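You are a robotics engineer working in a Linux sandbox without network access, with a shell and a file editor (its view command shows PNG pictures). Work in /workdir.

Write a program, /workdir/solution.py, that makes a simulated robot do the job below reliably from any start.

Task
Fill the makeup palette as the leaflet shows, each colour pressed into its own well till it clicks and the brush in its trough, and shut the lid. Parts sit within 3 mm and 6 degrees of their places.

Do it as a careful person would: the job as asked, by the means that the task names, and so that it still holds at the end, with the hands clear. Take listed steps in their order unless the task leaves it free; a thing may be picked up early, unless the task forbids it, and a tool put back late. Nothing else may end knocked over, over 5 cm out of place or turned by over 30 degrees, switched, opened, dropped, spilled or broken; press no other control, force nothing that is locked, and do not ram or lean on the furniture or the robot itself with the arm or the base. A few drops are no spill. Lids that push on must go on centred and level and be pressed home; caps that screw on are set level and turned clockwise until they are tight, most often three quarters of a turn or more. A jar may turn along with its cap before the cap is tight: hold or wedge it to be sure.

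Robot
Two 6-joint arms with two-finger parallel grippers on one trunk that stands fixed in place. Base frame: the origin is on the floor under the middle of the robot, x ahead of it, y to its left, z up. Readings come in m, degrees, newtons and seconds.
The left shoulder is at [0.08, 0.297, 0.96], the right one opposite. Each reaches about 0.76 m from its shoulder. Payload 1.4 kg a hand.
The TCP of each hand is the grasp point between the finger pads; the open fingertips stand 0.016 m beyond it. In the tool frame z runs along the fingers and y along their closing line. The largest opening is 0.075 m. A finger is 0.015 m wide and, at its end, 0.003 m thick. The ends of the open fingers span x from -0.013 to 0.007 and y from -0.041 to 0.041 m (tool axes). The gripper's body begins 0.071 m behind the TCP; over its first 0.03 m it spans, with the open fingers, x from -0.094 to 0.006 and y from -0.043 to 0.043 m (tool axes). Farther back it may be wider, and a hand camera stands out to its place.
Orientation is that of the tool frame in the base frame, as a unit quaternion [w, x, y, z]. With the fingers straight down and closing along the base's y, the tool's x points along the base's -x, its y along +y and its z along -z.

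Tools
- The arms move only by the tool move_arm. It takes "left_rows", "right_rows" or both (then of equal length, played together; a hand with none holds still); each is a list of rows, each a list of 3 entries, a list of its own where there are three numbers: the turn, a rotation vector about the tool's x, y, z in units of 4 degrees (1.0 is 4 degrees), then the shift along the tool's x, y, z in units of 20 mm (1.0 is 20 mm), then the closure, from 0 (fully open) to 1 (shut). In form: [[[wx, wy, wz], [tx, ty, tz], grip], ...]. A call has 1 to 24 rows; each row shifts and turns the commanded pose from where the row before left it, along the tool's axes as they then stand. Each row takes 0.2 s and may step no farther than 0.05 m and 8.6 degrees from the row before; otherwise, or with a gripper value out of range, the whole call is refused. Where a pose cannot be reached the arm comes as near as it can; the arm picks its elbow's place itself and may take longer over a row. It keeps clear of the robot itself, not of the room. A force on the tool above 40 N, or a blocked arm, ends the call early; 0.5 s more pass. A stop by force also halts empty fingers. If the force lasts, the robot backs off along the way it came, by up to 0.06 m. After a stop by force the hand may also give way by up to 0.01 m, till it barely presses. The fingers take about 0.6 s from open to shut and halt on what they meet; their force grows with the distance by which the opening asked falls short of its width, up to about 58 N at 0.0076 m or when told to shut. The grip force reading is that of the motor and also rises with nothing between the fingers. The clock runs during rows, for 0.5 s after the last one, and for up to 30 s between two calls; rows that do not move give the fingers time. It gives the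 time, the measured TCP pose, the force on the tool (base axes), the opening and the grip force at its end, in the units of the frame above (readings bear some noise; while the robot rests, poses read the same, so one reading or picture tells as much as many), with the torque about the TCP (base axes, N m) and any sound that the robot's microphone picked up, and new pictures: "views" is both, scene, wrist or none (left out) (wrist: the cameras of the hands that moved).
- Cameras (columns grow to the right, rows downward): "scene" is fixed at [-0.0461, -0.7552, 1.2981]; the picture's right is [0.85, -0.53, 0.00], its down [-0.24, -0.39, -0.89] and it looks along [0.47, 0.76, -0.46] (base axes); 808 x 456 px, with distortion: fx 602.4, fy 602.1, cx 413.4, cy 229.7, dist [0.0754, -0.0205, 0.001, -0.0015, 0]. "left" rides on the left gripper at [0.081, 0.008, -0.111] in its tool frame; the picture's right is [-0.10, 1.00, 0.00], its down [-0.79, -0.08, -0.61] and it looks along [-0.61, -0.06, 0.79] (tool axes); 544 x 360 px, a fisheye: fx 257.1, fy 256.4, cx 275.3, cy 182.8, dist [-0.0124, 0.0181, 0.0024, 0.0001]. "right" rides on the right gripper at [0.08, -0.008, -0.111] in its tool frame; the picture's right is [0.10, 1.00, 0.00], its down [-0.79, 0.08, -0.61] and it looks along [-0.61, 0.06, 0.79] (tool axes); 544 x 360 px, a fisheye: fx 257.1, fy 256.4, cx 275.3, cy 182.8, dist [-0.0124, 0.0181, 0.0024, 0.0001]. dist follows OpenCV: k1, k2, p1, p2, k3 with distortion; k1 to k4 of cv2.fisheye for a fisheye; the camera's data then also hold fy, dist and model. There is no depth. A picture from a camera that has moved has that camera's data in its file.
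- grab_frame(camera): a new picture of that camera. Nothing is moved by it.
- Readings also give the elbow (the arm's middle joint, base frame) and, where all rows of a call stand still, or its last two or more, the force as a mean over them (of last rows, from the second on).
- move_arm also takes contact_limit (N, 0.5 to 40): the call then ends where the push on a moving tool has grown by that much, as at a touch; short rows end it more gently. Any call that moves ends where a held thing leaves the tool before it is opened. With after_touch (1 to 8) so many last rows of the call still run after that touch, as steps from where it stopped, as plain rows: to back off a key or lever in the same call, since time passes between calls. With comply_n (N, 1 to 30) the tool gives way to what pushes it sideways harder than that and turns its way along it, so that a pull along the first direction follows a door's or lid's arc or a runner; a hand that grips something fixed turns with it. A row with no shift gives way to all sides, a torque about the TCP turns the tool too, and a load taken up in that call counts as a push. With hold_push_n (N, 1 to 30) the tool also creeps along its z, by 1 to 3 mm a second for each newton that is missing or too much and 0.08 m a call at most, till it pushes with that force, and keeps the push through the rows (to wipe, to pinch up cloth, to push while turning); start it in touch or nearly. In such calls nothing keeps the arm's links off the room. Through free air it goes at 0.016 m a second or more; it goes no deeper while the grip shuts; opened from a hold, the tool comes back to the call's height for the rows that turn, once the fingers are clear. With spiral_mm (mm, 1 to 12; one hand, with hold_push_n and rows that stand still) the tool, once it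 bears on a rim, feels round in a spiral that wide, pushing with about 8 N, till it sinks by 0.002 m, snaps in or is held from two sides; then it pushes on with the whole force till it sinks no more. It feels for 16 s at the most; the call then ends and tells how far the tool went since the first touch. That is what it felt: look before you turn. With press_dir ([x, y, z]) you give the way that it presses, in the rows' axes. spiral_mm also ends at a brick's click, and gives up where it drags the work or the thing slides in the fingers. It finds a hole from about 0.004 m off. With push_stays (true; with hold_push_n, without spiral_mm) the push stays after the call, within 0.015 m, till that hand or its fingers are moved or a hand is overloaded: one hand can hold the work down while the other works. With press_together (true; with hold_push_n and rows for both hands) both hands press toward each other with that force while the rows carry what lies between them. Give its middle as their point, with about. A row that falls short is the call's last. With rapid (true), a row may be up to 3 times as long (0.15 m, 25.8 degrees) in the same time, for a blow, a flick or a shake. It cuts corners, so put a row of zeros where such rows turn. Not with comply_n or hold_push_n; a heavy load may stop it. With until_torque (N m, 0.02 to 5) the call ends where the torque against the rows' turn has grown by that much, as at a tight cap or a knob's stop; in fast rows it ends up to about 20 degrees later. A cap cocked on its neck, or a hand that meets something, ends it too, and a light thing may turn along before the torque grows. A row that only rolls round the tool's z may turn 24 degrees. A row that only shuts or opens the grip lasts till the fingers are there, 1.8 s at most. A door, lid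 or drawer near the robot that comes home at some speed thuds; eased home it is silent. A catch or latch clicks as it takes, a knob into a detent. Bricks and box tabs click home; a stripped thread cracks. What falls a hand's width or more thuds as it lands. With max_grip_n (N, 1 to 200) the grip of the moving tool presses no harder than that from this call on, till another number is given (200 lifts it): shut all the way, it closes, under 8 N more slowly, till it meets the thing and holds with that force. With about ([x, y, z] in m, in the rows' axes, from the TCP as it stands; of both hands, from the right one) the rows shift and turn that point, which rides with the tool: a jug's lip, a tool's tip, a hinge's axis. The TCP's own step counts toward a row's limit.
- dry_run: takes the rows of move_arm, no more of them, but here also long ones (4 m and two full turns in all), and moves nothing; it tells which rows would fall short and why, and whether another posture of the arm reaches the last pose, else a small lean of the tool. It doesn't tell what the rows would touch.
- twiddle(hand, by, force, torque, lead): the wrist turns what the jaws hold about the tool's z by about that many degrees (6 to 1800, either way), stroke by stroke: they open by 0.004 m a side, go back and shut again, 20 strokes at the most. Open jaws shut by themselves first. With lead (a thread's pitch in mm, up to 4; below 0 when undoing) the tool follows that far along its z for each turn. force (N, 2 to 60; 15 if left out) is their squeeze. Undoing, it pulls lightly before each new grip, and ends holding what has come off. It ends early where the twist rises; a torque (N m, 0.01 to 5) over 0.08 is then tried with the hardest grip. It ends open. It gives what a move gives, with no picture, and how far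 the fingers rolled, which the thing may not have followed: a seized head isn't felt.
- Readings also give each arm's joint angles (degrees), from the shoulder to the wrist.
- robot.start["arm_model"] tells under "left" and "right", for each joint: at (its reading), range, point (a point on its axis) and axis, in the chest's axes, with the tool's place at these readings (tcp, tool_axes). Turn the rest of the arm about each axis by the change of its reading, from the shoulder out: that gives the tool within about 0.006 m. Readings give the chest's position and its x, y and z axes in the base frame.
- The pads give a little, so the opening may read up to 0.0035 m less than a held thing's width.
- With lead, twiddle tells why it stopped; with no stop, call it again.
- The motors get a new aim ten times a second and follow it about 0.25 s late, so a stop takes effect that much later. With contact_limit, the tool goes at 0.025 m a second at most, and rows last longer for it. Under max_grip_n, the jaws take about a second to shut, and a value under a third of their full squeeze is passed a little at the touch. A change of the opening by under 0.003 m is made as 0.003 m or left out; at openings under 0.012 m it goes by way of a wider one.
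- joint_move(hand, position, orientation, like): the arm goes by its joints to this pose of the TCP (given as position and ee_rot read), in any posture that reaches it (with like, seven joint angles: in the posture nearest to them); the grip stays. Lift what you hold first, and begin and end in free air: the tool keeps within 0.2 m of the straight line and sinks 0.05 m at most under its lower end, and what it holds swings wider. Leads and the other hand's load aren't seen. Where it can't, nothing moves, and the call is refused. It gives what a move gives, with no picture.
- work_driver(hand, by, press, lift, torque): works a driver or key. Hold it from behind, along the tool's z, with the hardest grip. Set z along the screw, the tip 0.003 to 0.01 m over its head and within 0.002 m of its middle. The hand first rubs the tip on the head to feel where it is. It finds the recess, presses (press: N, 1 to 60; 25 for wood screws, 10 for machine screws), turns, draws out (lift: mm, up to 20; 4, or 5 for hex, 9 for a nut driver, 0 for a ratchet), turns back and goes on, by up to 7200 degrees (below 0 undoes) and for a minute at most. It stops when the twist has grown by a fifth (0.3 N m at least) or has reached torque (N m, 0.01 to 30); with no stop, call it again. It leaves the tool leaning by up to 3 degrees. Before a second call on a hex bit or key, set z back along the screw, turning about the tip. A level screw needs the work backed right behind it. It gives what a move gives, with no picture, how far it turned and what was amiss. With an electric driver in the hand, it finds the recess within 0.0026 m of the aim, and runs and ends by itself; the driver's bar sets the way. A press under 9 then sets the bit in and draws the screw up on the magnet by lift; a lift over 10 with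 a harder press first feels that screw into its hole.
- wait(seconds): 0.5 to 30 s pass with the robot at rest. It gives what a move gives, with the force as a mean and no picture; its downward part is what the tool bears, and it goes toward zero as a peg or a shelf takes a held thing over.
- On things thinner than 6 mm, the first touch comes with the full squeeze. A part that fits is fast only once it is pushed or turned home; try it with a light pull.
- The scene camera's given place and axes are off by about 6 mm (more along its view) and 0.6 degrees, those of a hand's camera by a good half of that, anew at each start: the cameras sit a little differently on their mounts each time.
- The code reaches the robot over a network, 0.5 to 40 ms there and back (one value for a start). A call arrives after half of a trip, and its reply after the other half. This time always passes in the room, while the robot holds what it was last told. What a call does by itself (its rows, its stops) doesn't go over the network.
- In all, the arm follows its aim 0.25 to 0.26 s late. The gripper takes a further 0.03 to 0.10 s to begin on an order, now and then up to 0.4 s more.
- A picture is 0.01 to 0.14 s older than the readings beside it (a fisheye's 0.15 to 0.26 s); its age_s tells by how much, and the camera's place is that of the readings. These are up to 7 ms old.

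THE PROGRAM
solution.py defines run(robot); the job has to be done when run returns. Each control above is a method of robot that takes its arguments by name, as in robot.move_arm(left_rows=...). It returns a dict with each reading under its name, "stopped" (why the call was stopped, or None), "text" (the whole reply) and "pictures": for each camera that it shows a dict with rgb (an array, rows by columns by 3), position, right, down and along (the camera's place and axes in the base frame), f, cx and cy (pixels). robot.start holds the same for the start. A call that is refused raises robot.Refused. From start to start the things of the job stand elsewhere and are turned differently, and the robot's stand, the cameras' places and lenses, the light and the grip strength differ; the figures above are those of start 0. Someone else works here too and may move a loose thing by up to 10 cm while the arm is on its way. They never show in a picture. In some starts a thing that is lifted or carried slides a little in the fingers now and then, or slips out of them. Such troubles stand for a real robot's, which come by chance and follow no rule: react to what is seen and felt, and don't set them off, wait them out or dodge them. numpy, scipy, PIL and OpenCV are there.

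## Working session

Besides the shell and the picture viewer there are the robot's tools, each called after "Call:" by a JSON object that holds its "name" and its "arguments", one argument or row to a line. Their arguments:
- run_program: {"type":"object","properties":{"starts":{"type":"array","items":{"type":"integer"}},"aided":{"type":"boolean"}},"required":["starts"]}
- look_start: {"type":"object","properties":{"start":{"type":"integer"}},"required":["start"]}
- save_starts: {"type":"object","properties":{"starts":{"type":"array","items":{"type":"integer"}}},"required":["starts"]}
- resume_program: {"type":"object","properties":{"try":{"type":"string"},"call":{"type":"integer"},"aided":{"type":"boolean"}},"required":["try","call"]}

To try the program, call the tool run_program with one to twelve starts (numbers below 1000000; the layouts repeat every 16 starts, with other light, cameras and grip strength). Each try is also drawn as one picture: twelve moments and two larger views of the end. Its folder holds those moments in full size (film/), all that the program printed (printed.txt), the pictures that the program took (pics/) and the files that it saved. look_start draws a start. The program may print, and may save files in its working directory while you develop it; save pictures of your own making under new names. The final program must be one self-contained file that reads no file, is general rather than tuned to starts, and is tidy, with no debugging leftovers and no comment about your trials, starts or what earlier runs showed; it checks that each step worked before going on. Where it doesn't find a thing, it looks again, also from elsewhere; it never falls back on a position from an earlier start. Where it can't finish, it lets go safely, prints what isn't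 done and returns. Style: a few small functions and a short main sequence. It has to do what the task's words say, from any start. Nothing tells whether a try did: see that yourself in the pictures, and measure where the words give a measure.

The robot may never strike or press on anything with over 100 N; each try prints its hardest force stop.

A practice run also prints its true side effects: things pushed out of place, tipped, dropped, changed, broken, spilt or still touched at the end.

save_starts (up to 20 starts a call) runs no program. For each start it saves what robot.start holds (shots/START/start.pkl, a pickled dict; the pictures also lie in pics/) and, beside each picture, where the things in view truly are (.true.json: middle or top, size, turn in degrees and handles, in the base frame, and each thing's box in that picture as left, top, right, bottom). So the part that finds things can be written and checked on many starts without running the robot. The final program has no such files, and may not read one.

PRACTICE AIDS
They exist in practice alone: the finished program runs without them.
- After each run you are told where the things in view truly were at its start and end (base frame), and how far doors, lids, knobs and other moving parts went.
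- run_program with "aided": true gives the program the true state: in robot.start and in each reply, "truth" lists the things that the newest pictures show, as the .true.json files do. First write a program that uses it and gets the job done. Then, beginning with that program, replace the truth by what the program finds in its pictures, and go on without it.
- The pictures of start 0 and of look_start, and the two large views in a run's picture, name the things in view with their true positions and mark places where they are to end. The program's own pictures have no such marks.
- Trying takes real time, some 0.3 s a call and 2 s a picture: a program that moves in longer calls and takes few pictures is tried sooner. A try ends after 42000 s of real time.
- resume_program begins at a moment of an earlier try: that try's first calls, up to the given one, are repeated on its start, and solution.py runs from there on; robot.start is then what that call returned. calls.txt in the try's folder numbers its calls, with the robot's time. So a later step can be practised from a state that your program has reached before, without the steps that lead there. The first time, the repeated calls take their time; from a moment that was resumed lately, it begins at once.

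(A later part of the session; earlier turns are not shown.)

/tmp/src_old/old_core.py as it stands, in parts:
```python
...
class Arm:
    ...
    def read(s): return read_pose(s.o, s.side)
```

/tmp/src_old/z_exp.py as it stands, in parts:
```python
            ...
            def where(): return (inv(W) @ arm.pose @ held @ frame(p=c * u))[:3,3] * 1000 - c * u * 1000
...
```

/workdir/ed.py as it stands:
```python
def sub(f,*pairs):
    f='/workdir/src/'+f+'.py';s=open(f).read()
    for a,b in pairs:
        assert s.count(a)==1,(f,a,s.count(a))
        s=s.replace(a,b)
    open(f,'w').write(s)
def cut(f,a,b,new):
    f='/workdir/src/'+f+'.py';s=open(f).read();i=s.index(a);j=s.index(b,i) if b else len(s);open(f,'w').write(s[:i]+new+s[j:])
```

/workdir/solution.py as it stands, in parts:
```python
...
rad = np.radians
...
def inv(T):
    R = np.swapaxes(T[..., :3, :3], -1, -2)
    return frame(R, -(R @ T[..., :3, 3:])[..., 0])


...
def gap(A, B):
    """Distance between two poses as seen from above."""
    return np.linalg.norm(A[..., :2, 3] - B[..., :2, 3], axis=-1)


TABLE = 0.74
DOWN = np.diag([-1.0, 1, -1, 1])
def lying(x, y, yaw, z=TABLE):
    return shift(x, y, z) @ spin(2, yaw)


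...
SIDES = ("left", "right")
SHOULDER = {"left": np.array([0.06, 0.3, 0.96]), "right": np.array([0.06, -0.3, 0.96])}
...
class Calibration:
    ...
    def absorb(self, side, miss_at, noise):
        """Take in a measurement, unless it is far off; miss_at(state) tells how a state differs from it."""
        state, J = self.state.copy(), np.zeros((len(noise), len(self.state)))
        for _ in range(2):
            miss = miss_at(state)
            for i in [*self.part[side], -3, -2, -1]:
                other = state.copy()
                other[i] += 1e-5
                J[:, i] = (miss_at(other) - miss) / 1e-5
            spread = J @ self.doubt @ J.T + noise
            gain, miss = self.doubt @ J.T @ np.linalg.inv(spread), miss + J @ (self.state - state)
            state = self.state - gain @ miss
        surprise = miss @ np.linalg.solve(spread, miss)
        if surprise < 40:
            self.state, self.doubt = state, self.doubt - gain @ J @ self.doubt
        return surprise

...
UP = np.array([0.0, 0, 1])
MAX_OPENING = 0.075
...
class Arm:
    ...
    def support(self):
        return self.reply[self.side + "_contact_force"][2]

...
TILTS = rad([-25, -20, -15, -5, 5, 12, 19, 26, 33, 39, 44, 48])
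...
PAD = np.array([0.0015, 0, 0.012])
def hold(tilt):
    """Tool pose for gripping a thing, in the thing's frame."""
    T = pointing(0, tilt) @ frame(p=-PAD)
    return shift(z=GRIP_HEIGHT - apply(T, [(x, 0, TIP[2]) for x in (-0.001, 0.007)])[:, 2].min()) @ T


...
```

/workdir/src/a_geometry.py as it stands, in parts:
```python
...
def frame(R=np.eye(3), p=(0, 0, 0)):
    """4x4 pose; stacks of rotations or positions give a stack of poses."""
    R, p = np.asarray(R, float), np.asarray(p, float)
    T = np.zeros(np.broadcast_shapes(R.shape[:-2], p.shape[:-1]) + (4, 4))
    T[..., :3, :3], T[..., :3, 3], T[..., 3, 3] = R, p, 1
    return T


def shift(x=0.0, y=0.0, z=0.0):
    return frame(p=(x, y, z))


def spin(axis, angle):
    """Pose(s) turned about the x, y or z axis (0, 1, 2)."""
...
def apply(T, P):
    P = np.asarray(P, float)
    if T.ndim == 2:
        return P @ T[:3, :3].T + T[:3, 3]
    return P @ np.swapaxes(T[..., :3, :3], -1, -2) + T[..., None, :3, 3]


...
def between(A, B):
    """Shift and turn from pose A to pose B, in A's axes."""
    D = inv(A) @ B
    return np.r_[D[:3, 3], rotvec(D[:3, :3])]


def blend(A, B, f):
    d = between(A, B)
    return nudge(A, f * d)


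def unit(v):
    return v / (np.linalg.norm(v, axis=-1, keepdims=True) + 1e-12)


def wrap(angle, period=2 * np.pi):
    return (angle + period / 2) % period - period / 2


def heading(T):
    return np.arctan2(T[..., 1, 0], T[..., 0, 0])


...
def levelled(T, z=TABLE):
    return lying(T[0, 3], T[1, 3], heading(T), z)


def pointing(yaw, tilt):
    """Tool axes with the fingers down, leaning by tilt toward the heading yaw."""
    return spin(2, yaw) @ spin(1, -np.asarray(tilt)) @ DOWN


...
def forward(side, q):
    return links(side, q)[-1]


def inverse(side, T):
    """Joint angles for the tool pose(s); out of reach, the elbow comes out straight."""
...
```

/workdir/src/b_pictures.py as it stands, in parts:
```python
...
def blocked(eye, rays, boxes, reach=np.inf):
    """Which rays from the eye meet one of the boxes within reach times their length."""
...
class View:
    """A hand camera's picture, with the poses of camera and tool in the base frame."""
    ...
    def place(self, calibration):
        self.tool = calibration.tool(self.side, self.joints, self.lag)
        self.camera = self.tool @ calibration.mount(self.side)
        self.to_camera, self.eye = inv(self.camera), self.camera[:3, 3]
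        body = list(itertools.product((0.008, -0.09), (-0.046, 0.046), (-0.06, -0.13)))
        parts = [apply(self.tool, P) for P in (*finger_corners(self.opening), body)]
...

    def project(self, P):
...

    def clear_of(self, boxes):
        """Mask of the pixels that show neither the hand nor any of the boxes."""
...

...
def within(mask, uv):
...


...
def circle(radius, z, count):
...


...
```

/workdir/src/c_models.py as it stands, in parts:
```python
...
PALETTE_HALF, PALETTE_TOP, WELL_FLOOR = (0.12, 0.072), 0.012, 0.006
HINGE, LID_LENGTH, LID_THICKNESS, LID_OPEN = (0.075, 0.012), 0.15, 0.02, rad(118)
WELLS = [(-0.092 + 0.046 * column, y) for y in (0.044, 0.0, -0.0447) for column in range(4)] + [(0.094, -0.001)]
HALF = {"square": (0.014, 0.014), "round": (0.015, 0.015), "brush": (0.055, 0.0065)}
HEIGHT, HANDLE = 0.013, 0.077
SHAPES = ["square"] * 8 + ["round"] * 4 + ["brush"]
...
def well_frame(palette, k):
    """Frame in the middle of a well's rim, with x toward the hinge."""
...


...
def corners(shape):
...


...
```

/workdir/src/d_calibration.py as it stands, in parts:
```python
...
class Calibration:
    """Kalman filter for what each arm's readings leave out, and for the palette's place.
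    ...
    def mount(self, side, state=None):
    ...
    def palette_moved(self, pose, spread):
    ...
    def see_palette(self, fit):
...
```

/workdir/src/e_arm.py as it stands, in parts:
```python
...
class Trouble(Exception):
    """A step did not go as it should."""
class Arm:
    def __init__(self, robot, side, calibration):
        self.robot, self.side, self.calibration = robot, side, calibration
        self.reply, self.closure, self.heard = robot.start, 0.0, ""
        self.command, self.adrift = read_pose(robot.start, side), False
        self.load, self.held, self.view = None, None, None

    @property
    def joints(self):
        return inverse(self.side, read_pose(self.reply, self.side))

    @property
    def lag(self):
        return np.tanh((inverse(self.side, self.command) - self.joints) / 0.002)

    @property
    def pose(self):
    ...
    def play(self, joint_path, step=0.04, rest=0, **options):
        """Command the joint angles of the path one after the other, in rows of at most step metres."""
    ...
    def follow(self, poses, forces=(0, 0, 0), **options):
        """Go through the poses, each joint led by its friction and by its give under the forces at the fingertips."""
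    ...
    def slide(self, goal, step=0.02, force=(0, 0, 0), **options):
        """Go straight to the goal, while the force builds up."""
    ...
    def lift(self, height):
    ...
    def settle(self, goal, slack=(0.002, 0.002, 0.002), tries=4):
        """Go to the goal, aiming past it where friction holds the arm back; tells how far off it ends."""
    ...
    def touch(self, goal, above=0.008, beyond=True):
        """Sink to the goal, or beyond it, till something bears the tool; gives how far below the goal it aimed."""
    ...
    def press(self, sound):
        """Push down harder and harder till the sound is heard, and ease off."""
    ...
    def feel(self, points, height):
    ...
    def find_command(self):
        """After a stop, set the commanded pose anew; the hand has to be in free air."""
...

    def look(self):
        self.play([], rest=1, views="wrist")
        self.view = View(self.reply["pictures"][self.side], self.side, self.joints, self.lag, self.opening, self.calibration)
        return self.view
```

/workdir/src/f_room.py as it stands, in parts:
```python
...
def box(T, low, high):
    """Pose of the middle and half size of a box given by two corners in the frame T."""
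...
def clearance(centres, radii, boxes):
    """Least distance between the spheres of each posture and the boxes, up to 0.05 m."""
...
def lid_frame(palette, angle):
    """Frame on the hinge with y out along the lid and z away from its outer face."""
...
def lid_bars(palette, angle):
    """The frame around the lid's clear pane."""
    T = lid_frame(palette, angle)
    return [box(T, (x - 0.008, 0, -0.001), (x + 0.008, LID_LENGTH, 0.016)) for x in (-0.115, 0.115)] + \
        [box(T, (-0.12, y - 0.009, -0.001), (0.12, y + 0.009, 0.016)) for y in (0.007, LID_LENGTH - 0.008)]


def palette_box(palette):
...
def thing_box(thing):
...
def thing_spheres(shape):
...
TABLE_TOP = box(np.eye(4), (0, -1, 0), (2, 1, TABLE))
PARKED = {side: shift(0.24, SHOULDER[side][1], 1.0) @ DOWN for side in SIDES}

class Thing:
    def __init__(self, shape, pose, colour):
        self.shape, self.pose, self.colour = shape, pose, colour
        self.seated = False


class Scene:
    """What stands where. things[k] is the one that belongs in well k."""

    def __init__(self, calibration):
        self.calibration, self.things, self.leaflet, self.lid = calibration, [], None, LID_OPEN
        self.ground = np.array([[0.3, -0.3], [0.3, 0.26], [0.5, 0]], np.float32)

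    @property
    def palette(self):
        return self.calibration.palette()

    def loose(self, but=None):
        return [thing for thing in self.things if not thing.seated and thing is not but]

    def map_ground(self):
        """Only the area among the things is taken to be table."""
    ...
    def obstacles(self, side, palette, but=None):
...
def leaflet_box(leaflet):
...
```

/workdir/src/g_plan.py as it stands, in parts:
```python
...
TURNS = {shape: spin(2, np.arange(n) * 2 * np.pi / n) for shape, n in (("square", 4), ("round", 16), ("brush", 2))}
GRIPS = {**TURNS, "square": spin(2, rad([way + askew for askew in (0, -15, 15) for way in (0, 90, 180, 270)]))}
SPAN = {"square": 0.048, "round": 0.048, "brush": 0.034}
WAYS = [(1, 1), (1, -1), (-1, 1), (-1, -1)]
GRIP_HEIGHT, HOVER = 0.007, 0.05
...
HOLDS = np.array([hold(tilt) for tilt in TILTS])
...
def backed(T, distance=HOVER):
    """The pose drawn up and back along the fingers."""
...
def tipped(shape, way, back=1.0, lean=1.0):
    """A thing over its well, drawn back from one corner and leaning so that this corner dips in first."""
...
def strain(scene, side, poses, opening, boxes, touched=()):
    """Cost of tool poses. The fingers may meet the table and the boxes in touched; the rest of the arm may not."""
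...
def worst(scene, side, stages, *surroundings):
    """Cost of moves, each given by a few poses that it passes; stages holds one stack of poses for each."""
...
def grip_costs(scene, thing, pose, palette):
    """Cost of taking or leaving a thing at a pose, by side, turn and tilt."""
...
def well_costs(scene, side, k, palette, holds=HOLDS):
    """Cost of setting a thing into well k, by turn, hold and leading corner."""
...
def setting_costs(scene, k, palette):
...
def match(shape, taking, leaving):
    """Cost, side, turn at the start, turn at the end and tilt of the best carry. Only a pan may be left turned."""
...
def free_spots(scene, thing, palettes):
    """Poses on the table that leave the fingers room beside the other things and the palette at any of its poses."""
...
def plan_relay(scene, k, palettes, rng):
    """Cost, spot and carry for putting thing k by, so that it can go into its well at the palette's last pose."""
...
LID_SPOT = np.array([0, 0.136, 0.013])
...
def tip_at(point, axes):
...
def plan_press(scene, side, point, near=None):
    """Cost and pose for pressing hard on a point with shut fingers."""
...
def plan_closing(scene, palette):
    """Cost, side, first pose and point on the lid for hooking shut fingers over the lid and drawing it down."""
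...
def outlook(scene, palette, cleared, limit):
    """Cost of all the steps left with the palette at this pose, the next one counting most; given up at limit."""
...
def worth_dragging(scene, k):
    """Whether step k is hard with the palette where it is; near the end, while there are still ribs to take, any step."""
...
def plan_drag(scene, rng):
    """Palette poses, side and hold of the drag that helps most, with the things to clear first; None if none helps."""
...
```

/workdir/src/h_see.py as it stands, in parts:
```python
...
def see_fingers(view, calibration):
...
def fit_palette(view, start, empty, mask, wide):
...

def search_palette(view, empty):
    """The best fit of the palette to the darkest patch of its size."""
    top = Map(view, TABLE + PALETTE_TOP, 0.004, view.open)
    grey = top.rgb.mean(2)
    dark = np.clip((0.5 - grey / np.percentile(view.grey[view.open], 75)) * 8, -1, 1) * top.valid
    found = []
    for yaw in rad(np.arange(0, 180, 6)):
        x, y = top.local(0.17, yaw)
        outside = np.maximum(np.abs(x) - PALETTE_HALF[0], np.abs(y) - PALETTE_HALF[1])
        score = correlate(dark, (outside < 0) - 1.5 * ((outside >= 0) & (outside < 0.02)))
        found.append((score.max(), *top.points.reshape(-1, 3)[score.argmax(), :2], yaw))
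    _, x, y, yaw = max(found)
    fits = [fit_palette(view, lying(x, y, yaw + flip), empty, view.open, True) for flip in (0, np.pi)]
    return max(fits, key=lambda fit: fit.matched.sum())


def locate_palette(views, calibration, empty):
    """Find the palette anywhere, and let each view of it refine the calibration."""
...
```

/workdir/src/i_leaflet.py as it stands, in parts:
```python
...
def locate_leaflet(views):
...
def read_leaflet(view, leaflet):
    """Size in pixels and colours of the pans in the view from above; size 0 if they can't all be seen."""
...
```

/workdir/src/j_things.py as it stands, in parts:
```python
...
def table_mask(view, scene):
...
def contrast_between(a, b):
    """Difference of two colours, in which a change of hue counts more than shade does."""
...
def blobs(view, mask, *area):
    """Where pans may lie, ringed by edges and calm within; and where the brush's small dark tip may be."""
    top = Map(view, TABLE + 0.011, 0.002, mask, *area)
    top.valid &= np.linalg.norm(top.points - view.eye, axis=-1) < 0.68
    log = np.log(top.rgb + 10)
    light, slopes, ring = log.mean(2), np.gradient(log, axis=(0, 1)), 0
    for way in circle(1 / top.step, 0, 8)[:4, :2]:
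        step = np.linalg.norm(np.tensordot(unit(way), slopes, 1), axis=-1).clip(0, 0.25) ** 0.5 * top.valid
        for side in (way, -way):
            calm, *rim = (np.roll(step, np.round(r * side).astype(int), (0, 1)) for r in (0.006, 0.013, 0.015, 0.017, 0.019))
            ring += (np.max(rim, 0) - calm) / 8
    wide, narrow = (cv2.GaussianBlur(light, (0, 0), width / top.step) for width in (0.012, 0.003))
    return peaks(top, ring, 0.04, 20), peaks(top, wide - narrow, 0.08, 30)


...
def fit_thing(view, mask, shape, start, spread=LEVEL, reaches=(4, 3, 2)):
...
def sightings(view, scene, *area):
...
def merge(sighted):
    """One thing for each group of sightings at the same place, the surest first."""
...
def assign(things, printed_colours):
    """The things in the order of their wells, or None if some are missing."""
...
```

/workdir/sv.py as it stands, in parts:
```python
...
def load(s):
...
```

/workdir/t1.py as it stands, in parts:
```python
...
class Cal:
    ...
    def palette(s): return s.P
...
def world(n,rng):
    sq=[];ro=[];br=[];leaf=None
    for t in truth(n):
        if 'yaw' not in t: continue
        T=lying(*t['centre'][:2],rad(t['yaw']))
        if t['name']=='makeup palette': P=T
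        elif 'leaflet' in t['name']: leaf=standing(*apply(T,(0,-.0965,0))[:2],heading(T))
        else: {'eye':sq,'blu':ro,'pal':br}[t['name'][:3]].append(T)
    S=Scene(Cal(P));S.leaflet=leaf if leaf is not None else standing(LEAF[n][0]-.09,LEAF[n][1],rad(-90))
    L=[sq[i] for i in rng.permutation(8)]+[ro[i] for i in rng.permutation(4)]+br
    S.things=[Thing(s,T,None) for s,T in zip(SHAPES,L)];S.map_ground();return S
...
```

```bash
cd /workdir; export OMP_NUM_THREADS=1 OPENBLAS_NUM_THREADS=1; python3 - <<'E'
from ed import *
cut('f_room','class Thing:','    @property\n    def palette','''class Thing:
    def __init__(self, shape, pose, colour):
        self.shape, self.pose, self.colour = shape, pose, colour
        self.seated = self.lost = False


class Scene:
    """What stands where. things[k] is the one that belongs in well k."""

    def __init__(self, calibration, arms):
        self.calibration, self.arms, self.rng = calibration, arms, np.random.default_rng(0)
        self.things, self.leaflet, self.lid = [], None, LID_OPEN
        self.ground = np.array([[0.3, -0.3], [0.3, 0.26], [0.5, 0]], np.float32)

    @property
    def empty(self):
        return [k for k in range(len(WELLS)) if not (self.things and self.things[k].seated)]

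''')
sub('f_room',('''        return [thing for thing in self.things if not thing.seated and thing is not but]
''','''        away = [but] + [arm.load for arm in self.arms.values()]
        return [thing for thing in self.things if not thing.seated and thing not in away]
'''))
s=open('t1.py').read().replace('Scene(Cal(P))','Scene(Cal(P),{})');open('t1.py','w').write(s)
cut('h_see','def search_palette(view, empty)','    top = Map','''def palette_mask(view, scene, arm):
    """The pixels in which the palette can show."""
    things = [thing_box(thing) for thing in scene.things if thing.seated]
    if arm.load:
        hx, hy = np.add(HALF[arm.load.shape], 0.003)
        things.append(box(view.tool @ arm.held, (-hx, -hy, -0.002), (hx, hy, HEIGHT + 0.002)))
    return view.clear_of(things + lid_bars(scene.palette, scene.lid)[:-2])


def check_palette(view, scene, arm):
    """Whether the view shows the palette about where it is thought to be; it refines the calibration if so."""
    mask = palette_mask(view, scene, arm)
    for wide in (False, True):
        fit = fit_palette(view, scene.palette, scene.empty, mask, wide)
        if fit.good and scene.calibration.see_palette(fit):
            view.place(scene.calibration)
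            return True
    return False


def search_palette(view, empty):
    """The best fit of the palette to the darkest patch of its size."""
''')
sub('f_room',('''for y in (0.007, LID_LENGTH - 0.008)]''','''for y in (LID_LENGTH - 0.008, 0.007)]'''))
sub('h_see',('lid_bars(scene.palette, scene.lid)[:-2]','lid_bars(scene.palette, scene.lid)[:3]'))
E
cat >> src/j_things.py <<'E'


def notice(view, scene, *area):
    """Move the loose things to where the view shows them; gives those that it shows."""
    things, seen = scene.loose(), sightings(view, scene, *area)
    cost = np.ones((len(things), len(seen)))
    for (i, thing), (j, other) in itertools.product(enumerate(things), enumerate(seen)):
        way = gap(thing.pose, other.pose)
        if (thing.shape == "brush") == (other.shape == "brush") and (way < 0.03 or thing.lost or way < 0.13):
            cost[i, j] = contrast_between(thing.colour, other.colour) + 0.15 * (thing.shape != other.shape) + \
                (way > 0.03) * (0.1 + 0.04 / other.weight)
    pairs = [(things[i], seen[j]) for i, j in zip(*linear_sum_assignment(cost.clip(0, 0.45))) if cost[i, j] < 0.4]
    for thing, other in pairs:
        if other.shape == thing.shape and (other.range < 0.35 or thing.lost or gap(thing.pose, other.pose) > 0.03):
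            thing.move_to(other.pose)
    return [thing for thing, other in pairs if other.shape == thing.shape]


def around(pose, radius):
    return pose[:2, 3] - radius, pose[:2, 3] + radius


def check_load(view, arm):
    """Whether the view shows the load between the fingers; it tells how the load sits there if so."""
    spread, fits = [0.004, 0.0007, 0.0012, 0.015, 0.06, 0.015], []
    for x, pitch in ((0, 0), (0.005, 0), (-0.005, 0), (0, 0.25), (0, -0.25)):
        fits.append(fit_thing(view, view.open, arm.load.shape, view.tool @ arm.held @ shift(x) @ spin(1, pitch),
                              spread, (7, 5, 3, 2)))
        if fits[-1].quality > 0.85:
            break
    fit = max(fits, key=lambda fit: fit.quality)
    if fit.quality > 0.55:
        arm.held = inv(view.tool) @ fit.pose
    return fit.quality > 0.55


E
python3 - <<'E'
from ed import *
sub('f_room',('''        self.seated = self.lost = False
''','''        self.seated = self.lost = False

    def move_to(self, pose):
        """Of the poses that look the same as this one, take the one that is turned least."""
        turned = pose @ TURNS[self.shape] if self.shape != "brush" else pose[None]
        self.pose, self.lost = turned[np.abs(wrap(heading(turned) - heading(self.pose))).argmin()], False
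        if self.shape == "round":
            self.pose = self.pose @ spin(2, wrap(before - heading(self.pose)))
'''))
cut('f_room','    def move_to','class Scene','''    def move_to(self, pose):
        """Of the poses that look the same as this one, take the one that is turned least."""
        change = heading(pose) - heading(self.pose)
        period = {"square": np.pi / 2, "round": 1e-6, "brush": 2 * np.pi}[self.shape]
        self.pose, self.lost = pose @ spin(2, wrap(change, period) - change), False


''')
E
cat > src/k_travel.py <<'E'
# ---------------------------------------------------------------- getting about

def leg_costs(scene, arm, starts, ends):
    """Cost of moving the joints straight from each start to its end."""
    counts = (np.abs(ends - starts) @ [0.5, 0.45, 0.35, 0.25, 0.25, 0.12] / 0.02).astype(int) + 1
    leg = np.repeat(np.arange(len(counts)), counts)
    part = np.concatenate([(np.arange(n) + 0.5) / n for n in counts])[:, None]
    poses = forward(arm.side, starts[leg] * (1 - part) + ends[leg] * part)
    boxes = scene.obstacles(arm.side, scene.palette) + [TABLE_TOP]
    cost = 1 + 6 * np.minimum(strain(scene, arm.side, poses, arm.opening, boxes), BARRED)
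    if arm.load:
        S = thing_spheres(arm.load.shape)
        room = clearance(apply(poses @ arm.held, S[:, :3]), S[:, 3], boxes)
        cost += 6 * np.where(room > 0, np.maximum(1 - room / 0.02, 0) ** 2, BARRED)
    return np.bincount(leg, cost)


BARRED = 200


def route(scene, arm, goal):
    """Joint angles of the stations on a clear way to the goal."""
    ends = inverse(arm.side, np.array([arm.pose, goal]))
    if leg_costs(scene, arm, ends[:1], ends[1:])[0] < 6 + 100 * np.linalg.norm(goal[:3, 3] - arm.pose[:3, 3]):
        return ends
    stations = [PARKED[arm.side]]
    for T in (arm.pose, goal):
        inward = unit((SHOULDER[arm.side] - T[:3, 3]) * [1, 1, 0])
        stations += [frame(p=h * (UP + k * inward)) @ T for h in (0.025, 0.06, 0.12, 0.18) for k in (0, 0.7)]
        stations += [backed(T, 0.04), T @ shift(z=-0.06)]
    stations = np.vstack([inverse(arm.side, np.array(stations)),
                          ends.mean(0) + scene.rng.normal(0, 0.3, (14, 6)) * [1, 1, 1, 1, 0.3, 1]])
    stations = np.vstack([ends, stations[leg_costs(scene, arm, stations, stations) < BARRED]])
    a, b = np.triu_indices(len(stations), 1)
    costs = np.zeros((len(stations),) * 2)
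    costs[a, b] = leg_costs(scene, arm, stations[a], stations[b]) + 2
    total, previous = dijkstra(costs, directed=False, indices=1, return_predecessors=True)
    if total[0] > 6 * BARRED * 3:
        raise Trouble("no clear way")
    way = [0]
    while way[-1] != 1:
        way.append(previous[way[-1]])
    return stations[way]


def travel(scene, arm, goal):
    stations, poses = route(scene, arm, goal), []
    for a, b in zip(stations, stations[1:]):
        d = between(*forward(arm.side, np.array([a, b])))
        count = int(max(np.linalg.norm(d[:3]) / 0.03, np.linalg.norm(d[3:]) / rad(7), np.abs(b - a).max() / rad(7))) + 1
        poses += list(forward(arm.side, a + np.r_[np.arange(1, count + 1) - 0.3, count][:, None] / count * (b - a)))
    arm.follow(poses)


def park(scene, arm):
    if np.linalg.norm(between(arm.pose, PARKED[arm.side]) * [1, 1, 1, 0.1, 0.1, 0.1]) > 0.03:
        travel(scene, arm, PARKED[arm.side])


def take_arm(scene, side):
    """The arm of this side, with the other one out of its way."""
    park(scene, scene.arms[SIDES[side == "left"]])
    return scene.arms[side]


# ---------------------------------------------------------------- looking about

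SURVEY = ((0.25, 0.27, 0, -6), (0.44, 0.27, 0, 12), (0.44, 0.25, -50, 15), (0.42, 0.08, -25, 12), (0.26, 0.06, -20, -3))


def look(scene, arm):
    view = arm.look()
    if arm.opening > 0.02:
        see_fingers(view, scene.calibration)
    return view


def tour(scene):
    """Views of the whole table from high above it."""
    views = []
    for side, mirror in zip(SIDES, (1, -1)):
        arm = take_arm(scene, side)
        arm.grip(MAX_OPENING)
        for x, y, yaw, tilt in SURVEY:
            x, y = (x, y) + scene.rng.uniform(-0.01, 0.01, 2)
            travel(scene, arm, shift(x, mirror * y, 0.98) @ pointing(rad(mirror * yaw), rad(tilt)))
            views.append(look(scene, arm))
    return views


def look_at(scene, points, weights=1, nearest=0.27):
    """A view from a place, picked from many at random, that shows the points as well as may be."""
    best, screens = (-np.inf,), lid_bars(scene.palette, scene.lid) + [leaflet_box(scene.leaflet), palette_box(scene.palette)]
    for side, arm in scene.arms.items():
        places = points[scene.rng.integers(len(points), size=300)] * [1, 1, 0] + \
            scene.rng.uniform((-0.22, -0.15, 0.86), (0.08, 0.15, 1.0), (300, 3))
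        toward = np.arctan2(*(places - SHOULDER[side]).T[1::-1])
        poses = frame(p=places) @ pointing(toward + scene.rng.uniform(-1.4, 1.4, 300), scene.rng.uniform(-0.3, 0.8, 300))
        costs = strain(scene, side, poses, MAX_OPENING, scene.obstacles(side, scene.palette))
        for T, cost in zip(poses[costs < 0.3], costs[costs < 0.3]):
            eye = (T @ scene.calibration.mount(side))[:3, 3]
            shown = within(arm.outlook.inner, arm.outlook.project(apply(arm.outlook.tool @ inv(T), points)))
            shown &= ~blocked(eye, points - eye, screens, 0.93)
            score = np.sum(weights * shown / np.maximum(np.linalg.norm(points - eye, axis=1), nearest))
            best = max(best, (score * (1 - cost) * scene.rng.uniform(0.9, 1), side, T), key=lambda plan: plan[0])
    if best[0] <= 0:
        raise Trouble("no place to look from")
    arm = take_arm(scene, best[1])
    arm.grip(MAX_OPENING)
    travel(scene, arm, best[2])
    view = look(scene, arm)
    check_palette(view, scene, arm)
    return view


def patch(pose, radius):
    """Points of the table around a pose."""
    return apply(levelled(pose), np.vstack([circle(r, HEIGHT, 8)[:, :3] for r in (radius / 2, radius)]))


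def unseen(scene, views):
    """Points of the table near the palette, weighted by how poorly the views have shown them."""
    points = patch(scene.palette, 0)[0] + [(x, y, 0) for x, y in itertools.product(np.arange(-0.39, 0.4, 0.025), repeat=2)]
    points = points[(points[:, 0] > 0.19) & (points[:, 0] < 0.76) & (np.abs(points[:, 1]) < 0.46)]
    rims = (points[:, None] + circle(0.016, 0, 4)[:, :3])
    shown = sum(within(table_mask(view, scene), view.project(rims)).all(1) /
                np.linalg.norm(points - view.eye, axis=1) ** 2 for view in views)
    free = clearance(points[:, None], np.zeros(1), [palette_box(scene.palette), leaflet_box(scene.leaflet)]) > 0.015
    free &= apply(inv(scene.leaflet), points)[:, 2] > 0
    return points[free], np.exp(-shown[free] / 4)


def find_palette(scene):
    for _ in range(3):
        views = tour(scene)
        if locate_palette(views, scene.calibration, scene.empty):
            return views
    raise Trouble("palette not found")


def find_colours(scene, views):
    """The colour for each well, read from the leaflet."""
    for _ in range(3):
        scene.leaflet = locate_leaflet(views)
        if scene.leaflet is None:
            views += tour(scene)
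            continue
        size, colours = max((read_leaflet(view, scene.leaflet) for view in views), key=lambda reading: reading[0])
        if size > 3.5:
            return colours
        views.append(look_at(scene, apply(scene.leaflet, PRINT_EDGES[-1][:, :3]) + 0.02 * scene.leaflet[:3, 2]))
    raise Trouble("leaflet not read")


def find_things(scene, views, colours):
    """Look closer, and from other sides, till there is a thing for each well."""
    sighted = [thing for view in views for thing in sightings(view, scene)]
    for more in range(12):
        things = merge(sighted)
        found = assign([thing for thing in things if thing.weight > (0.8 if more < 6 else 0.3)], colours)
        if found:
            return found
        points, weights = unseen(scene, views)
        for thing in things:
            weights[np.linalg.norm(points - thing.pose[:3, 3], axis=1) < 0.03] += thing.weight * (thing.weight < 0.8) * 3
        views.append(look_at(scene, points[weights > 0.2], weights[weights > 0.2]))
        sighted += sightings(views[-1], scene)
    raise Trouble("pans or brush not found")


def survey(scene):
    for arm in scene.arms.values():
        arm.slide(PARKED[arm.side], 0.04)
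    views = find_palette(scene)
    scene.things = find_things(scene, views, find_colours(scene, views))
    scene.map_ground()


def find_again(scene, thing):
    for radius in (0.08, 0.12, 0.12, 0.2, 0.2):
        if thing in notice(look_at(scene, patch(thing.pose, radius)), scene):
            return
    if not any([thing in notice(view, scene) for view in tour(scene)]):
        raise Trouble("a thing is not to be found")


E
cat > src/m_handle.py <<'E'
# ---------------------------------------------------------------- taking and leaving things

HELD_OPENING = {"square": 0.0272, "round": 0.0286, "brush": 0.012}


def holds(arm, shape):
    return abs(arm.opening - HELD_OPENING[shape]) < 0.003


def squared(pose):
    """A thing's pose in the tool frame once the fingers have drawn it to their middle and square to their pads."""
    up, ahead = unit(pose[:3, 2] * [1, 0, 1]), pose[:3, 0]
    y = np.array([0, np.sign(np.cross(up, ahead)[1]), 0])
    return frame(np.c_[np.cross(y, up), y, up], apply(pose, (0, 0, HEIGHT / 2)) * [1, 0, 1]) @ shift(z=-HEIGHT / 2)


def pick_up(scene, arm, thing, grip):
    """Take a thing off the table with the tool at grip in its frame."""
    arm.grip(SPAN[thing.shape])
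    planned = thing.pose @ grip
    travel(scene, arm, backed(planned))
    thing.lost = thing not in notice(look(scene, arm), scene, *around(thing.pose, 0.17))
    goal = thing.pose @ grip
    if thing.lost or np.linalg.norm(between(planned, goal) * [1, 1, 1, 0.07, 0.07, 0.07]) > 0.025:
        raise Trouble("the thing has moved")
    arm.settle(backed(goal, 0.02), 0.004, 2)
    arm.touch(shift(z=-GRIP_HEIGHT) @ goal)
    if apply(arm.pose, arm.fingertips)[:, 2].min() > TABLE + 0.009:
        raise Trouble("a finger has landed on something")
    arm.feel(arm.fingertips, TABLE)
    error = apply(arm.pose, arm.fingertips)[:, 2].min() - TABLE
    view = arm.look()
    fit = fit_thing(view, view.open, thing.shape, thing.pose, reaches=(10, 7, 5, 3, 2))
    if fit.quality > 0.6:
        thing.move_to(levelled(fit.pose))
    thing.pose = shift(z=error) @ levelled(thing.pose)
    if abs(arm.settle(thing.pose @ grip, (0.003, 0.003, 0.0013), 7)[2]) > 0.0025:
        raise Trouble("the fingers are at the wrong height")
    held = inv(arm.pose) @ thing.pose
    arm.grip(0, max_grip_n=30)
    if not holds(arm, thing.shape):
        arm.grip(SPAN[thing.shape])
        raise Trouble("the grip has missed")
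    arm.load, arm.held = thing, squared(held if thing.shape == "brush" else held @ inv(levelled(grip, 0) @ shift()) )
    arm.slide(backed(arm.pose, 0.03), 0.01)


def let_go(arm):
    """Ease off, open just enough and draw the fingers up."""
    arm.slide(arm.pose)
    arm.load.pose, arm.load = arm.pose @ arm.held, None
    arm.grip(arm.opening + 0.012)
    arm.lift(0.025)


def put_down(scene, arm, spot):
    thing = arm.load
    travel(scene, arm, backed(spot @ inv(arm.held), 0.035))
    check_load(look(scene, arm), arm)
    arm.touch(spot @ inv(arm.held))
    arm.feel(apply(arm.held, corners(thing.shape)), TABLE)
    let_go(arm)
    thing.pose = levelled(thing.pose)


def put_by(scene, arm):
    """Leave the load on the nearest free spot that it can be taken from again."""
    spots = np.array(free_spots(scene, arm.load, [scene.palette]))[:, None] @ TURNS[arm.load.shape]
    G = spots @ inv(arm.held)
    cost = worst(scene, arm.side, [G, backed(G)], SPAN[arm.load.shape], scene.obstacles(arm.side, scene.palette))
    put_down(scene, arm, spots[np.unravel_index((cost + 3 * gap(G, arm.pose)).argmin(), cost.shape)])


def relay(scene, thing, spot, carry):
    _, side, taking, leaving, tilt = carry
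    arm, grip = take_arm(scene, side), GRIPS[thing.shape][taking] @ HOLDS[tilt]
    pick_up(scene, arm, thing, grip)
    put_down(scene, arm, spot if thing.shape == "brush" else spot @ TURNS[thing.shape][leaving])


# ---------------------------------------------------------------- filling a well

def feel_rim(arm, well):
    """Rest the load on the well's rim; gives the height at which its underside is then thought to be."""
    aside = shift(y=0.007) if arm.load.shape == "brush" else shift(-0.008)
    arm.touch(well @ aside @ inv(arm.held))
    arm.feel(arm.held[None, :3, 3], TABLE + PALETTE_TOP)
    height = (arm.pose @ arm.held)[2, 3]
    arm.lift(0.012)
    return height


def ease_in(arm, well, way):
    """Dip a corner in, slide it into the well's corner and lay the load level; tells whether it has sunk in."""
    def at(back, lean, depth):
        return shift(z=-depth) @ well @ tipped(arm.load.shape, way, back, lean) @ inv(arm.held)
    push, parts = well[:3, :3] @ unit(np.r_[way, 0.0]), np.linspace(0.2, 1, 5)
    arm.settle(at(1, 1, -0.008), 0.003, 2)
    depth = arm.touch(at(1, 1, 0.0035), 0.008, beyond=False) + 0.0035
    arm.follow([at(1 - 1.25 * f, 1, depth) for f in parts], np.outer(parts, 2.3 * push))
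    arm.follow([at(0, 1 - f, depth) for f in parts] + [at(0, 0, depth)] * 2,
               [2 * push - f * UP for f in parts] + [-2.5 * UP] * 2, rest=1)
    for force in (4, 6):
        if (arm.pose @ arm.held)[2, 3] > well[2, 3] - 0.003 and arm.support < 6:
            arm.follow([at(0, 0, depth)], -force * UP, rest=1)
    return (arm.pose @ arm.held)[2, 3] < well[2, 3] - 0.0025


def set_in(scene, arm, k):
    """Bring the load into well k and leave it there."""
    shape, tried = SHAPES[k], np.zeros(len(WAYS))
    for attempt in range(5):
        cost = well_costs(scene, arm.side, k, scene.palette, inv(arm.held)[None])[:1 if shape == "brush" else None, 0]
        if not np.isfinite(cost.min()):
            raise Trouble("the well can't be reached with this grip")
        if attempt == 0:
            turned = cost.min(1).argmin()
        way = (cost[turned] + tried).argmin()
        tried[way] += 1
        travel(scene, arm, backed(well_frame(scene.palette, k) @ TURNS[shape][turned] @ inv(arm.held), 0.035))
        view = look(scene, arm)
        check_load(view, arm)
        if not check_palette(view, scene, arm):
            raise Trouble("the palette has moved")
        rim = feel_rim(arm, well_frame(scene.palette, k) @ TURNS[shape][turned])
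        sunk = ease_in(arm, levelled(well_frame(scene.palette, k), rim) @ TURNS[shape][turned], WAYS[way])
        scene.calibration.palette_moved(scene.palette, 0.0005)
        if sunk:
            return let_go(arm)
        arm.slide(arm.pose)
        arm.lift(0.025)
    raise Trouble("the thing doesn't go into its well")


def press_home(scene, arm, k):
    """Press a pan that lies in its well till it snaps in."""
    top = apply(well_frame(scene.palette, k), (0, 0, WELL_FLOOR + HEIGHT - PALETTE_TOP))
    _, pose = plan_press(scene, arm.side, top, arm.pose)
    arm.grip(0)
    travel(scene, arm, backed(pose, 0.02))
    arm.settle(backed(pose, 0.01), 0.003, 2)
    arm.touch(pose)
    clicked = arm.press("snap")
    arm.lift(0.03)
    return clicked


def fill(scene, k, carry):
    _, side, taking, _, tilt = carry
    arm, thing = take_arm(scene, side), scene.things[k]
    pick_up(scene, arm, thing, GRIPS[thing.shape][taking] @ HOLDS[tilt])
    arm.heard = ""
    set_in(scene, arm, k)
    thing.seated = True
    if not press_home(scene, arm, k) and thing.shape != "brush":
        raise Trouble("no click")


# ---------------------------------------------------------------- the palette and its lid

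def drag(scene, arm, palettes, rib):
    """Pinch a rib of the palette and draw the palette through the poses."""
    arm.grip(0.043)
    travel(scene, arm, backed(scene.palette @ rib))
    if not check_palette(look(scene, arm), scene, arm):
        raise Trouble("the palette has moved")
    arm.settle(backed(scene.palette @ rib, 0.015), 0.003)
    arm.touch(scene.palette @ rib)
    arm.grip(0, max_grip_n=40)
    pinched, hand = 0.013 < arm.opening < 0.022, inv(scene.palette) @ arm.pose
    try:
        if not pinched:
            raise Trouble("the rib is not between the fingers")
        path = [blend(palettes[0], palettes[-1], f) @ hand for f in np.linspace(0, 1, 15)[1:]]
        pull = unit(path[-1][:3, 3] - path[0][:3, 3]) * 5
        arm.follow(path, pull)
        arm.settle(path[-1], (0.008, 0.008, 1), 3)
        arm.slide(arm.pose)
    finally:
        scene.calibration.palette_moved(levelled(arm.pose @ inv(hand)), 0.02)
        arm.grip(0.04)
        arm.lift(0.05)
    if not check_palette(look(scene, arm), scene, arm):
        raise Trouble("the palette has moved")


def shut_lid(scene):
    cost, side, first, spot = plan_closing(scene, scene.palette)
    if not np.isfinite(cost):
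        raise Trouble("the lid is out of reach")
    arm = take_arm(scene, side)
    arm.grip(0)
    travel(scene, arm, backed(first, 0.04))
    arm.settle(first, 0.005, 2)
    arm.heard, axes = "", frame(first[:3, :3])
    arm.follow([tip_at(apply(lid_frame(scene.palette, angle), spot), axes) for angle in np.arange(scene.lid - 0.1, 0.1, -0.08)])
    scene.lid = rad(8)
    arm.lift(0.02)
    top = apply(lid_frame(scene.palette, 0), LID_SPOT)
    _, pose = plan_press(scene, side, top, arm.pose)
    travel(scene, arm, backed(pose, 0.05))
    arm.touch(pose)
    clicked = arm.press("click")
    arm.lift(0.04)
    if not clicked:
        raise Trouble("the lid has not clicked")
    scene.lid = 0


E
cat > src/n_main.py <<'E'
# ---------------------------------------------------------------- the job

def make_room(scene):
    """Drag the palette to a better place, if there is one; tells whether it did."""
    plan = plan_drag(scene, scene.rng)
    if plan:
        palettes, side, rib, cleared = plan
        for k in cleared:
            _, spot, carry = plan_relay(scene, k, palettes, scene.rng)
            if spot is None:
                raise Trouble("there is no room for the palette")
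            relay(scene, scene.things[k], spot, carry)
        drag(scene, take_arm(scene, side), palettes, rib)
    return bool(plan)


def work_toward(scene, k):
    """Put thing k into its well, or else do what has to come first."""
    thing = scene.things[k]
    if thing.lost:
        return find_again(scene, thing)
    if worth_dragging(scene, k) and make_room(scene):
        return
    taking, setting = grip_costs(scene, thing, thing.pose, scene.palette), setting_costs(scene, k, scene.palette)
    carry = match(thing.shape, taking, setting)
    if carry[0] > taking.min() + setting.min() + 0.8:
        cost, *plan = plan_relay(scene, k, [scene.palette], scene.rng)
        if cost < carry[0]:
            return relay(scene, thing, *plan)
    if not np.isfinite(carry[0]):
        raise Trouble("a thing or its well is out of reach")
    fill(scene, k, carry)


def recover(scene, trouble):
    """Get the hands free and empty, and make sure of the palette."""
    for arm in scene.arms.values():
        if arm.load and not holds(arm, arm.load.shape):
            arm.load.pose, arm.load.lost, arm.load = levelled(arm.pose @ arm.held), True, None
        if arm.adrift or arm.pose[2, 3] < TABLE + 0.05:
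            arm.lift(0.04)
            arm.find_command()
        if arm.load:
            put_by(scene, arm)
    if "palette" in str(trouble):
        find_palette(scene)


def run(robot):
    calibration = Calibration(robot.start)
    scene = Scene(calibration, {side: Arm(robot, side, calibration) for side in SIDES})
    survey(scene)
    for _ in range(60):
        try:
            if scene.empty:
                work_toward(scene, scene.empty[0])
            elif scene.lid:
                shut_lid(scene)
            else:
                break
        except Trouble as trouble:
            print(trouble)
            recover(scene, trouble)
    for arm in scene.arms.values():
        park(scene, arm)
E
python3 - <<'E'
from ed import *
sub('e_arm',('self.load, self.held, self.view = None, None, None','self.load, self.held, self.outlook = None, None, None'))
cut('e_arm','    def look(',None,'''    def look(self):
        self.play([], rest=1, views="wrist")
        view = View(self.reply["pictures"][self.side], self.side, self.joints, self.lag, self.opening, self.calibration)
        if self.closure == 0:
            self.outlook = view
        return view


''')
sub('k_travel',('arm.outlook.inner','room'),('''        costs = strain(scene, side, poses, MAX''','''        room = cv2.erode(np.pad(arm.outlook.open[1:-1, 1:-1], 1).astype(np.uint8), np.ones((21, 21))) > 0
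        costs = strain(scene, side, poses, MAX'''))
sub('m_handle',('squared(held if thing.shape == "brush" else held @ inv(levelled(grip, 0) @ shift()) )','squared(held if thing.shape == "brush" else held @ spin(2, heading(grip @ DOWN)))'))
E
```

```text
(no output)
```

```bash
cd /workdir; export OMP_NUM_THREADS=1 OPENBLAS_NUM_THREADS=1; python3 - <<'E'
from ed import *
cut('m_handle','def squared(','def pick_up','''def squared(shape, pose):
    """A thing's pose in the tool frame once the fingers have drawn it to their middle and square to their pads."""
    up, y = unit(pose[:3, 2] * [1, 0, 1]), np.array([0, -1 if shape == "brush" and pose[1, 1] < 0 else 1, 0])
    return frame(np.c_[np.cross(y, up), y, up], apply(pose, (0, 0, HEIGHT / 2)) * [1, 0, 1]) @ shift(z=-HEIGHT / 2)


''')
sub('m_handle',('squared(held if thing.shape == "brush" else held @ spin(2, heading(grip @ DOWN)))','squared(thing.shape, held)'))
E
cat > src/z_dev.py <<'E'


# ======== dev harness
import pickle, time, traceback, functools
np.set_printoptions(precision=1, suppress=True, linewidth=200)
LOG, TRACE, DEV = [], [], dict(depth=0, t=0, truth=[])
def tr(*a):
    line = "%6.1f %3d " % (DEV["t"], len(LOG)) + " " * DEV["depth"] + " ".join(("%.2f" % x if isinstance(x, (float, np.floating)) else str(x)) for x in a)
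    with open("trace.txt", "a") as f: f.write(line + "\n")
class Spy:
    def __init__(s, r): s.r, s.start, s.Refused = r, r.start, r.Refused
    def __getattr__(s, n):
        def call(**k):
            o = getattr(s.r, n)(**k); DEV["t"] = o.get("t", DEV["t"])
            if o.get("pictures") and "truth" in o: DEV["truth"] = o["truth"]
            LOG.append(dict(name=n, kw=k, o={a: b for a, b in o.items() if a not in ("text", "pictures")}))
            if o.get("stopped") or o.get("heard"): tr("**", o.get("stopped"), o.get("heard"))
            for key in o:
                if "out of reach" in key: tr("**", key, o[key])
            return o
        return call
def pp(P): return "(%.3f,%.3f,%.0f)" % (P[0, 3], P[1, 3], np.degrees(heading(P)))
def true_near(p, names=("pan", "brush")):
    T = [t for t in DEV["truth"] if any(n in t["name"] for n in names) and "yaw" in t]
    return min(T, key=lambda t: np.linalg.norm(np.array(t["centre"]) - p)) if T else None
def true_palette():
    t = true_near(np.zeros(3), ("makeup",))
    return t and lying(*t["centre"][:2], rad(t["yaw"]))
def spy(owner, name, before=None, after=None):
    f = owner[name] if isinstance(owner, dict) else getattr(owner, name)
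    @functools.wraps(f)
    def g(*a, **k):
        if before: tr(name, *before(*a, **k))
        DEV["depth"] += bool(before); t0 = time.process_time()
        try: r = f(*a, **k)
        finally: DEV["depth"] -= bool(before)
        if after: tr(name, "->", *after(r, *a, **k), *(["cpu %.0f" % (time.process_time() - t0)] if time.process_time() - t0 > 3 else []))
        return r
    if isinstance(owner, dict): owner[name] = g
    else: setattr(owner, name, g)
VIEWS = []
def saw(v, arm):
    VIEWS.append(dict(pic=v.pic, side=v.side, joints=v.joints, lag=v.lag, opening=v.opening, state=arm.calibration.state.copy(), call=len(LOG), held=arm.held if arm.load else None, shape=arm.load and arm.load.shape, truth=DEV["truth"], tool=v.tool))
    return ["#%d" % (len(VIEWS) - 1), arm.side]
def load_err(r, view, arm):
    T = view.tool @ arm.held; c = apply(T, (0, 0, .0065)); t = true_near(c); P = true_palette(); S = DEV["scene"]
    h = between(inv(hold(0)), arm.held)
    out = [r, "x,y,z", apply(inv(arm.held), PAD) * 1000, "tilt", np.degrees(np.arccos(T[2, 2]))]
    if t and P is not None: out += ["err vs palette", (apply(inv(S.palette), c) - apply(inv(P), t["centre"])) * 1000, "true tilt", t["tilt"]]
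    return out
def pal_err(r, view, scene, arm):
    P = true_palette(); return [r, "surprise", scene.calibration.surprise] + ([] if P is None else [between(P, scene.palette)[[0, 1, 5]] * [1000, 1000, 57.3]])
def tilt_of(T): return "yaw %.0f tilt %.0f" % (np.degrees(heading(T @ DOWN)), np.degrees(np.arcsin(-T[2, 0])) * -1)
G_ = globals()
spy(Arm, "look", None, saw)
spy(Arm, "settle", None, lambda r, *a, **k: [r * 1000])
spy(Arm, "touch", None, lambda r, arm, goal, *a, **k: [r * 1000, "err", (arm.pose[:3, 3] - goal[:3, 3]) * 1000, "F", arm.support])
spy(Arm, "feel", None, lambda r, arm, *a: [r, arm.calibration.surprise])
spy(Arm, "press", None, lambda r, arm, *a: [r, "max F", max(e["o"][arm.side + "_contact_force"][2] for e in LOG[-4:])])
spy(G_, "route", None, lambda r, scene, arm, goal: [arm.side, len(r), goal[:3, 3] * 1000, tilt_of(goal)])
spy(G_, "check_load", None, load_err)
spy(G_, "check_palette", None, pal_err)
spy(G_, "notice", None, lambda r, view, scene, *a: [[scene.things.index(t) for t in r]])
spy(G_, "pick_up", lambda scene, arm, thing, grip: [scene.things.index(thing), pp(thing.pose)], lambda r, scene, arm, thing, grip: [arm.opening * 1000, apply(inv(arm.held), PAD) * 1000])
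spy(G_, "put_down", lambda scene, arm, spot: [pp(spot)])
spy(G_, "set_in", lambda scene, arm, k: [k])
spy(G_, "ease_in", lambda arm, well, way: [way], lambda r, arm, well, way: [r, between(well, arm.pose @ arm.held) * [1000, 1000, 1000, 57, 57, 57], "F", arm.support])
spy(G_, "press_home", lambda scene, arm, k: [k], lambda r, *a: [r])
spy(G_, "drag", lambda scene, arm, palettes, rib: [arm.side, pp(palettes[0]), pp(palettes[-1])], lambda r, scene, *a: [pp(scene.palette)])
spy(G_, "shut_lid", lambda scene: [])
spy(G_, "look_at", lambda *a, **k: [])
spy(G_, "tour", lambda *a, **k: [])
spy(G_, "find_things", lambda *a, **k: [], lambda r, *a: [pp(t.pose) for t in r])
spy(G_, "plan_drag", None, lambda r, *a: [r and (pp(r[0][-1]), r[1], r[3])])
spy(G_, "plan_relay", None, lambda r, *a: [r[0]])
spy(G_, "fill", lambda scene, k, carry: [k, carry[0], carry[1], np.degrees(TILTS[carry[4]])])
spy(G_, "recover", lambda scene, t: ["!!", t])
spy(G_, "survey", lambda scene: DEV.update(scene=scene) or [])
_run = run
def run(robot):
    try: _run(Spy(robot))
    except Exception: tr(traceback.format_exc()); print(traceback.format_exc()[-600:])
    finally:
        pickle.dump(dict(start=robot.start, log=LOG, views=VIEWS), open("log.pkl", "wb")); S = DEV["scene"]
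        print("END t", DEV["t"], "calls", len(LOG), "empty", S.empty, "lid", S.lid)
E
cat > build.sh <<'E'
#!/bin/bash
# usage: build.sh [dev]   (dev adds the logging harness)
cd /workdir; cat src/[a-y]_*.py ${1:+src/z_dev.py} > solution.py; python3 -m py_compile solution.py
E
./build.sh dev; python3 -m pyflakes solution.py 2>&1 | head
```

```text
python3.13: No module named pyflakes
```

Call:
{"name": "run_program", "arguments": {
  "starts": [16],
  "aided": true
}}

```text
start 16: the program ran to its end; ended at 435 s after 325 calls; force stops 0; side effects: shadow grey is still touched; picture: runs/020_start16/film.png
truly, at the start (base frame, m): makeup palette middle [0.466, 0.014, 0.746], turned -89.0 degrees; palette brush middle [0.523, -0.289, 0.746], turned -85.0 degrees; eye shadow pan middle [0.306, 0.136, 0.746], turned 91.0 degrees; eye shadow pan middle [0.356, -0.075, 0.746], turned -134.0 degrees; eye shadow pan middle [0.364, 0.197, 0.746], turned 163.0 degrees; eye shadow pan middle [0.454, 0.21, 0.746], turned 171.0 degrees; eye shadow pan middle [0.332, 0.384, 0.746], turned 87.0 degrees; eye shadow pan middle [0.447, 0.315, 0.746], turned 110.0 degrees; eye shadow pan middle [0.396, 0.249, 0.746], turned -3.0 degrees; eye shadow pan middle [0.478, 0.415, 0.746], turned 37.0 degrees; blush pan middle [0.401, -0.203, 0.746], turned -2.0 degrees; blush pan middle [0.349, 0.042, 0.746], turned -143.0 degrees; blush pan middle [0.394, -0.29, 0.746], turned -48.0 degrees; blush pan middle [0.569, -0.188, 0.746], turned -78.0 degrees; door lever middle [0.139, 0.622, 1.021], turned to -0.0 degrees (shut 0.0, open 40.0); palette lid middle [0.585, 0.017, 0.814], turned to 118.0 degrees (shut 0.0, open 118.0)
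truly, at the end (base frame, m): makeup palette middle [0.458, 0.019, 0.746], turned -88.0 degrees; palette brush middle [0.523, -0.289, 0.746], turned -85.0 degrees; eye shadow pan middle [0.5, 0.113, 0.753], turned -178.0 degrees; eye shadow pan middle [0.502, 0.067, 0.753], turned -88.0 degrees; eye shadow pan middle [0.503, 0.021, 0.753], turned -179.0 degrees; eye shadow pan middle [0.456, 0.111, 0.753], turned 91.0 degrees; eye shadow pan middle [0.458, 0.065, 0.753], turned 93.0 degrees; eye shadow pan middle [0.459, 0.019, 0.753], turned 2.0 degrees; eye shadow pan middle [0.416, 0.001, 0.784], turned 2.0 degrees; blush pan middle [0.401, -0.203, 0.746], turned -2.0 degrees; blush pan middle [0.349, 0.042, 0.746], turned -143.0 degrees; blush pan middle [0.394, -0.29, 0.746], turned -48.0 degrees; blush pan middle [0.569, -0.188, 0.746], turned -78.0 degrees; palette lid middle [0.577, 0.024, 0.814], turned to 118.0 degrees (shut 0.0, open 118.0); palette leaflet middle [0.66, 0.339, 0.873], turned -89.0 degrees
truly, parts that move: door lever turns from 0 (shut) to 40 (open) degrees: -0 at the start, -0 to -0 on the way, -0 at the end; palette lid turns from 0 (shut) to 118 (open) degrees: 118 at the start, 118 to 118 on the way, 118 at the end
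the well can't be reached with this grip
^^^^^^^^^^^^^^
  File "solution.py", line 1870, in g
    try: r = f(*a, **k)
             ~^^^^^^^^^
  File "solution.py", line 1619, in put_down
    travel(scene, arm, backed(spot @ inv(arm.held), 0.035))
    ~~~~~~^^^^^^^^^^^^^^^^^^^^^^^^^^^^^^^^^^^^^^^^^^^^^^^^^
  File "solution.py", line 1422, in travel
    stations, poses = route(scene, arm, goal), []
                      ~~~~~^^^^^^^^^^^^^^^^^^
  File "solution.py", line 1870, in g
    try: r = f(*a, **k)
             ~^^^^^^^^^
  File "solution.py", line 1414, in route
    raise Trouble("no clear way")
<run_path>.Trouble: no clear way

END t 434.6 calls 325 empty [7, 8, 9, 10, 11, 12] lid 2.059488517353309
```

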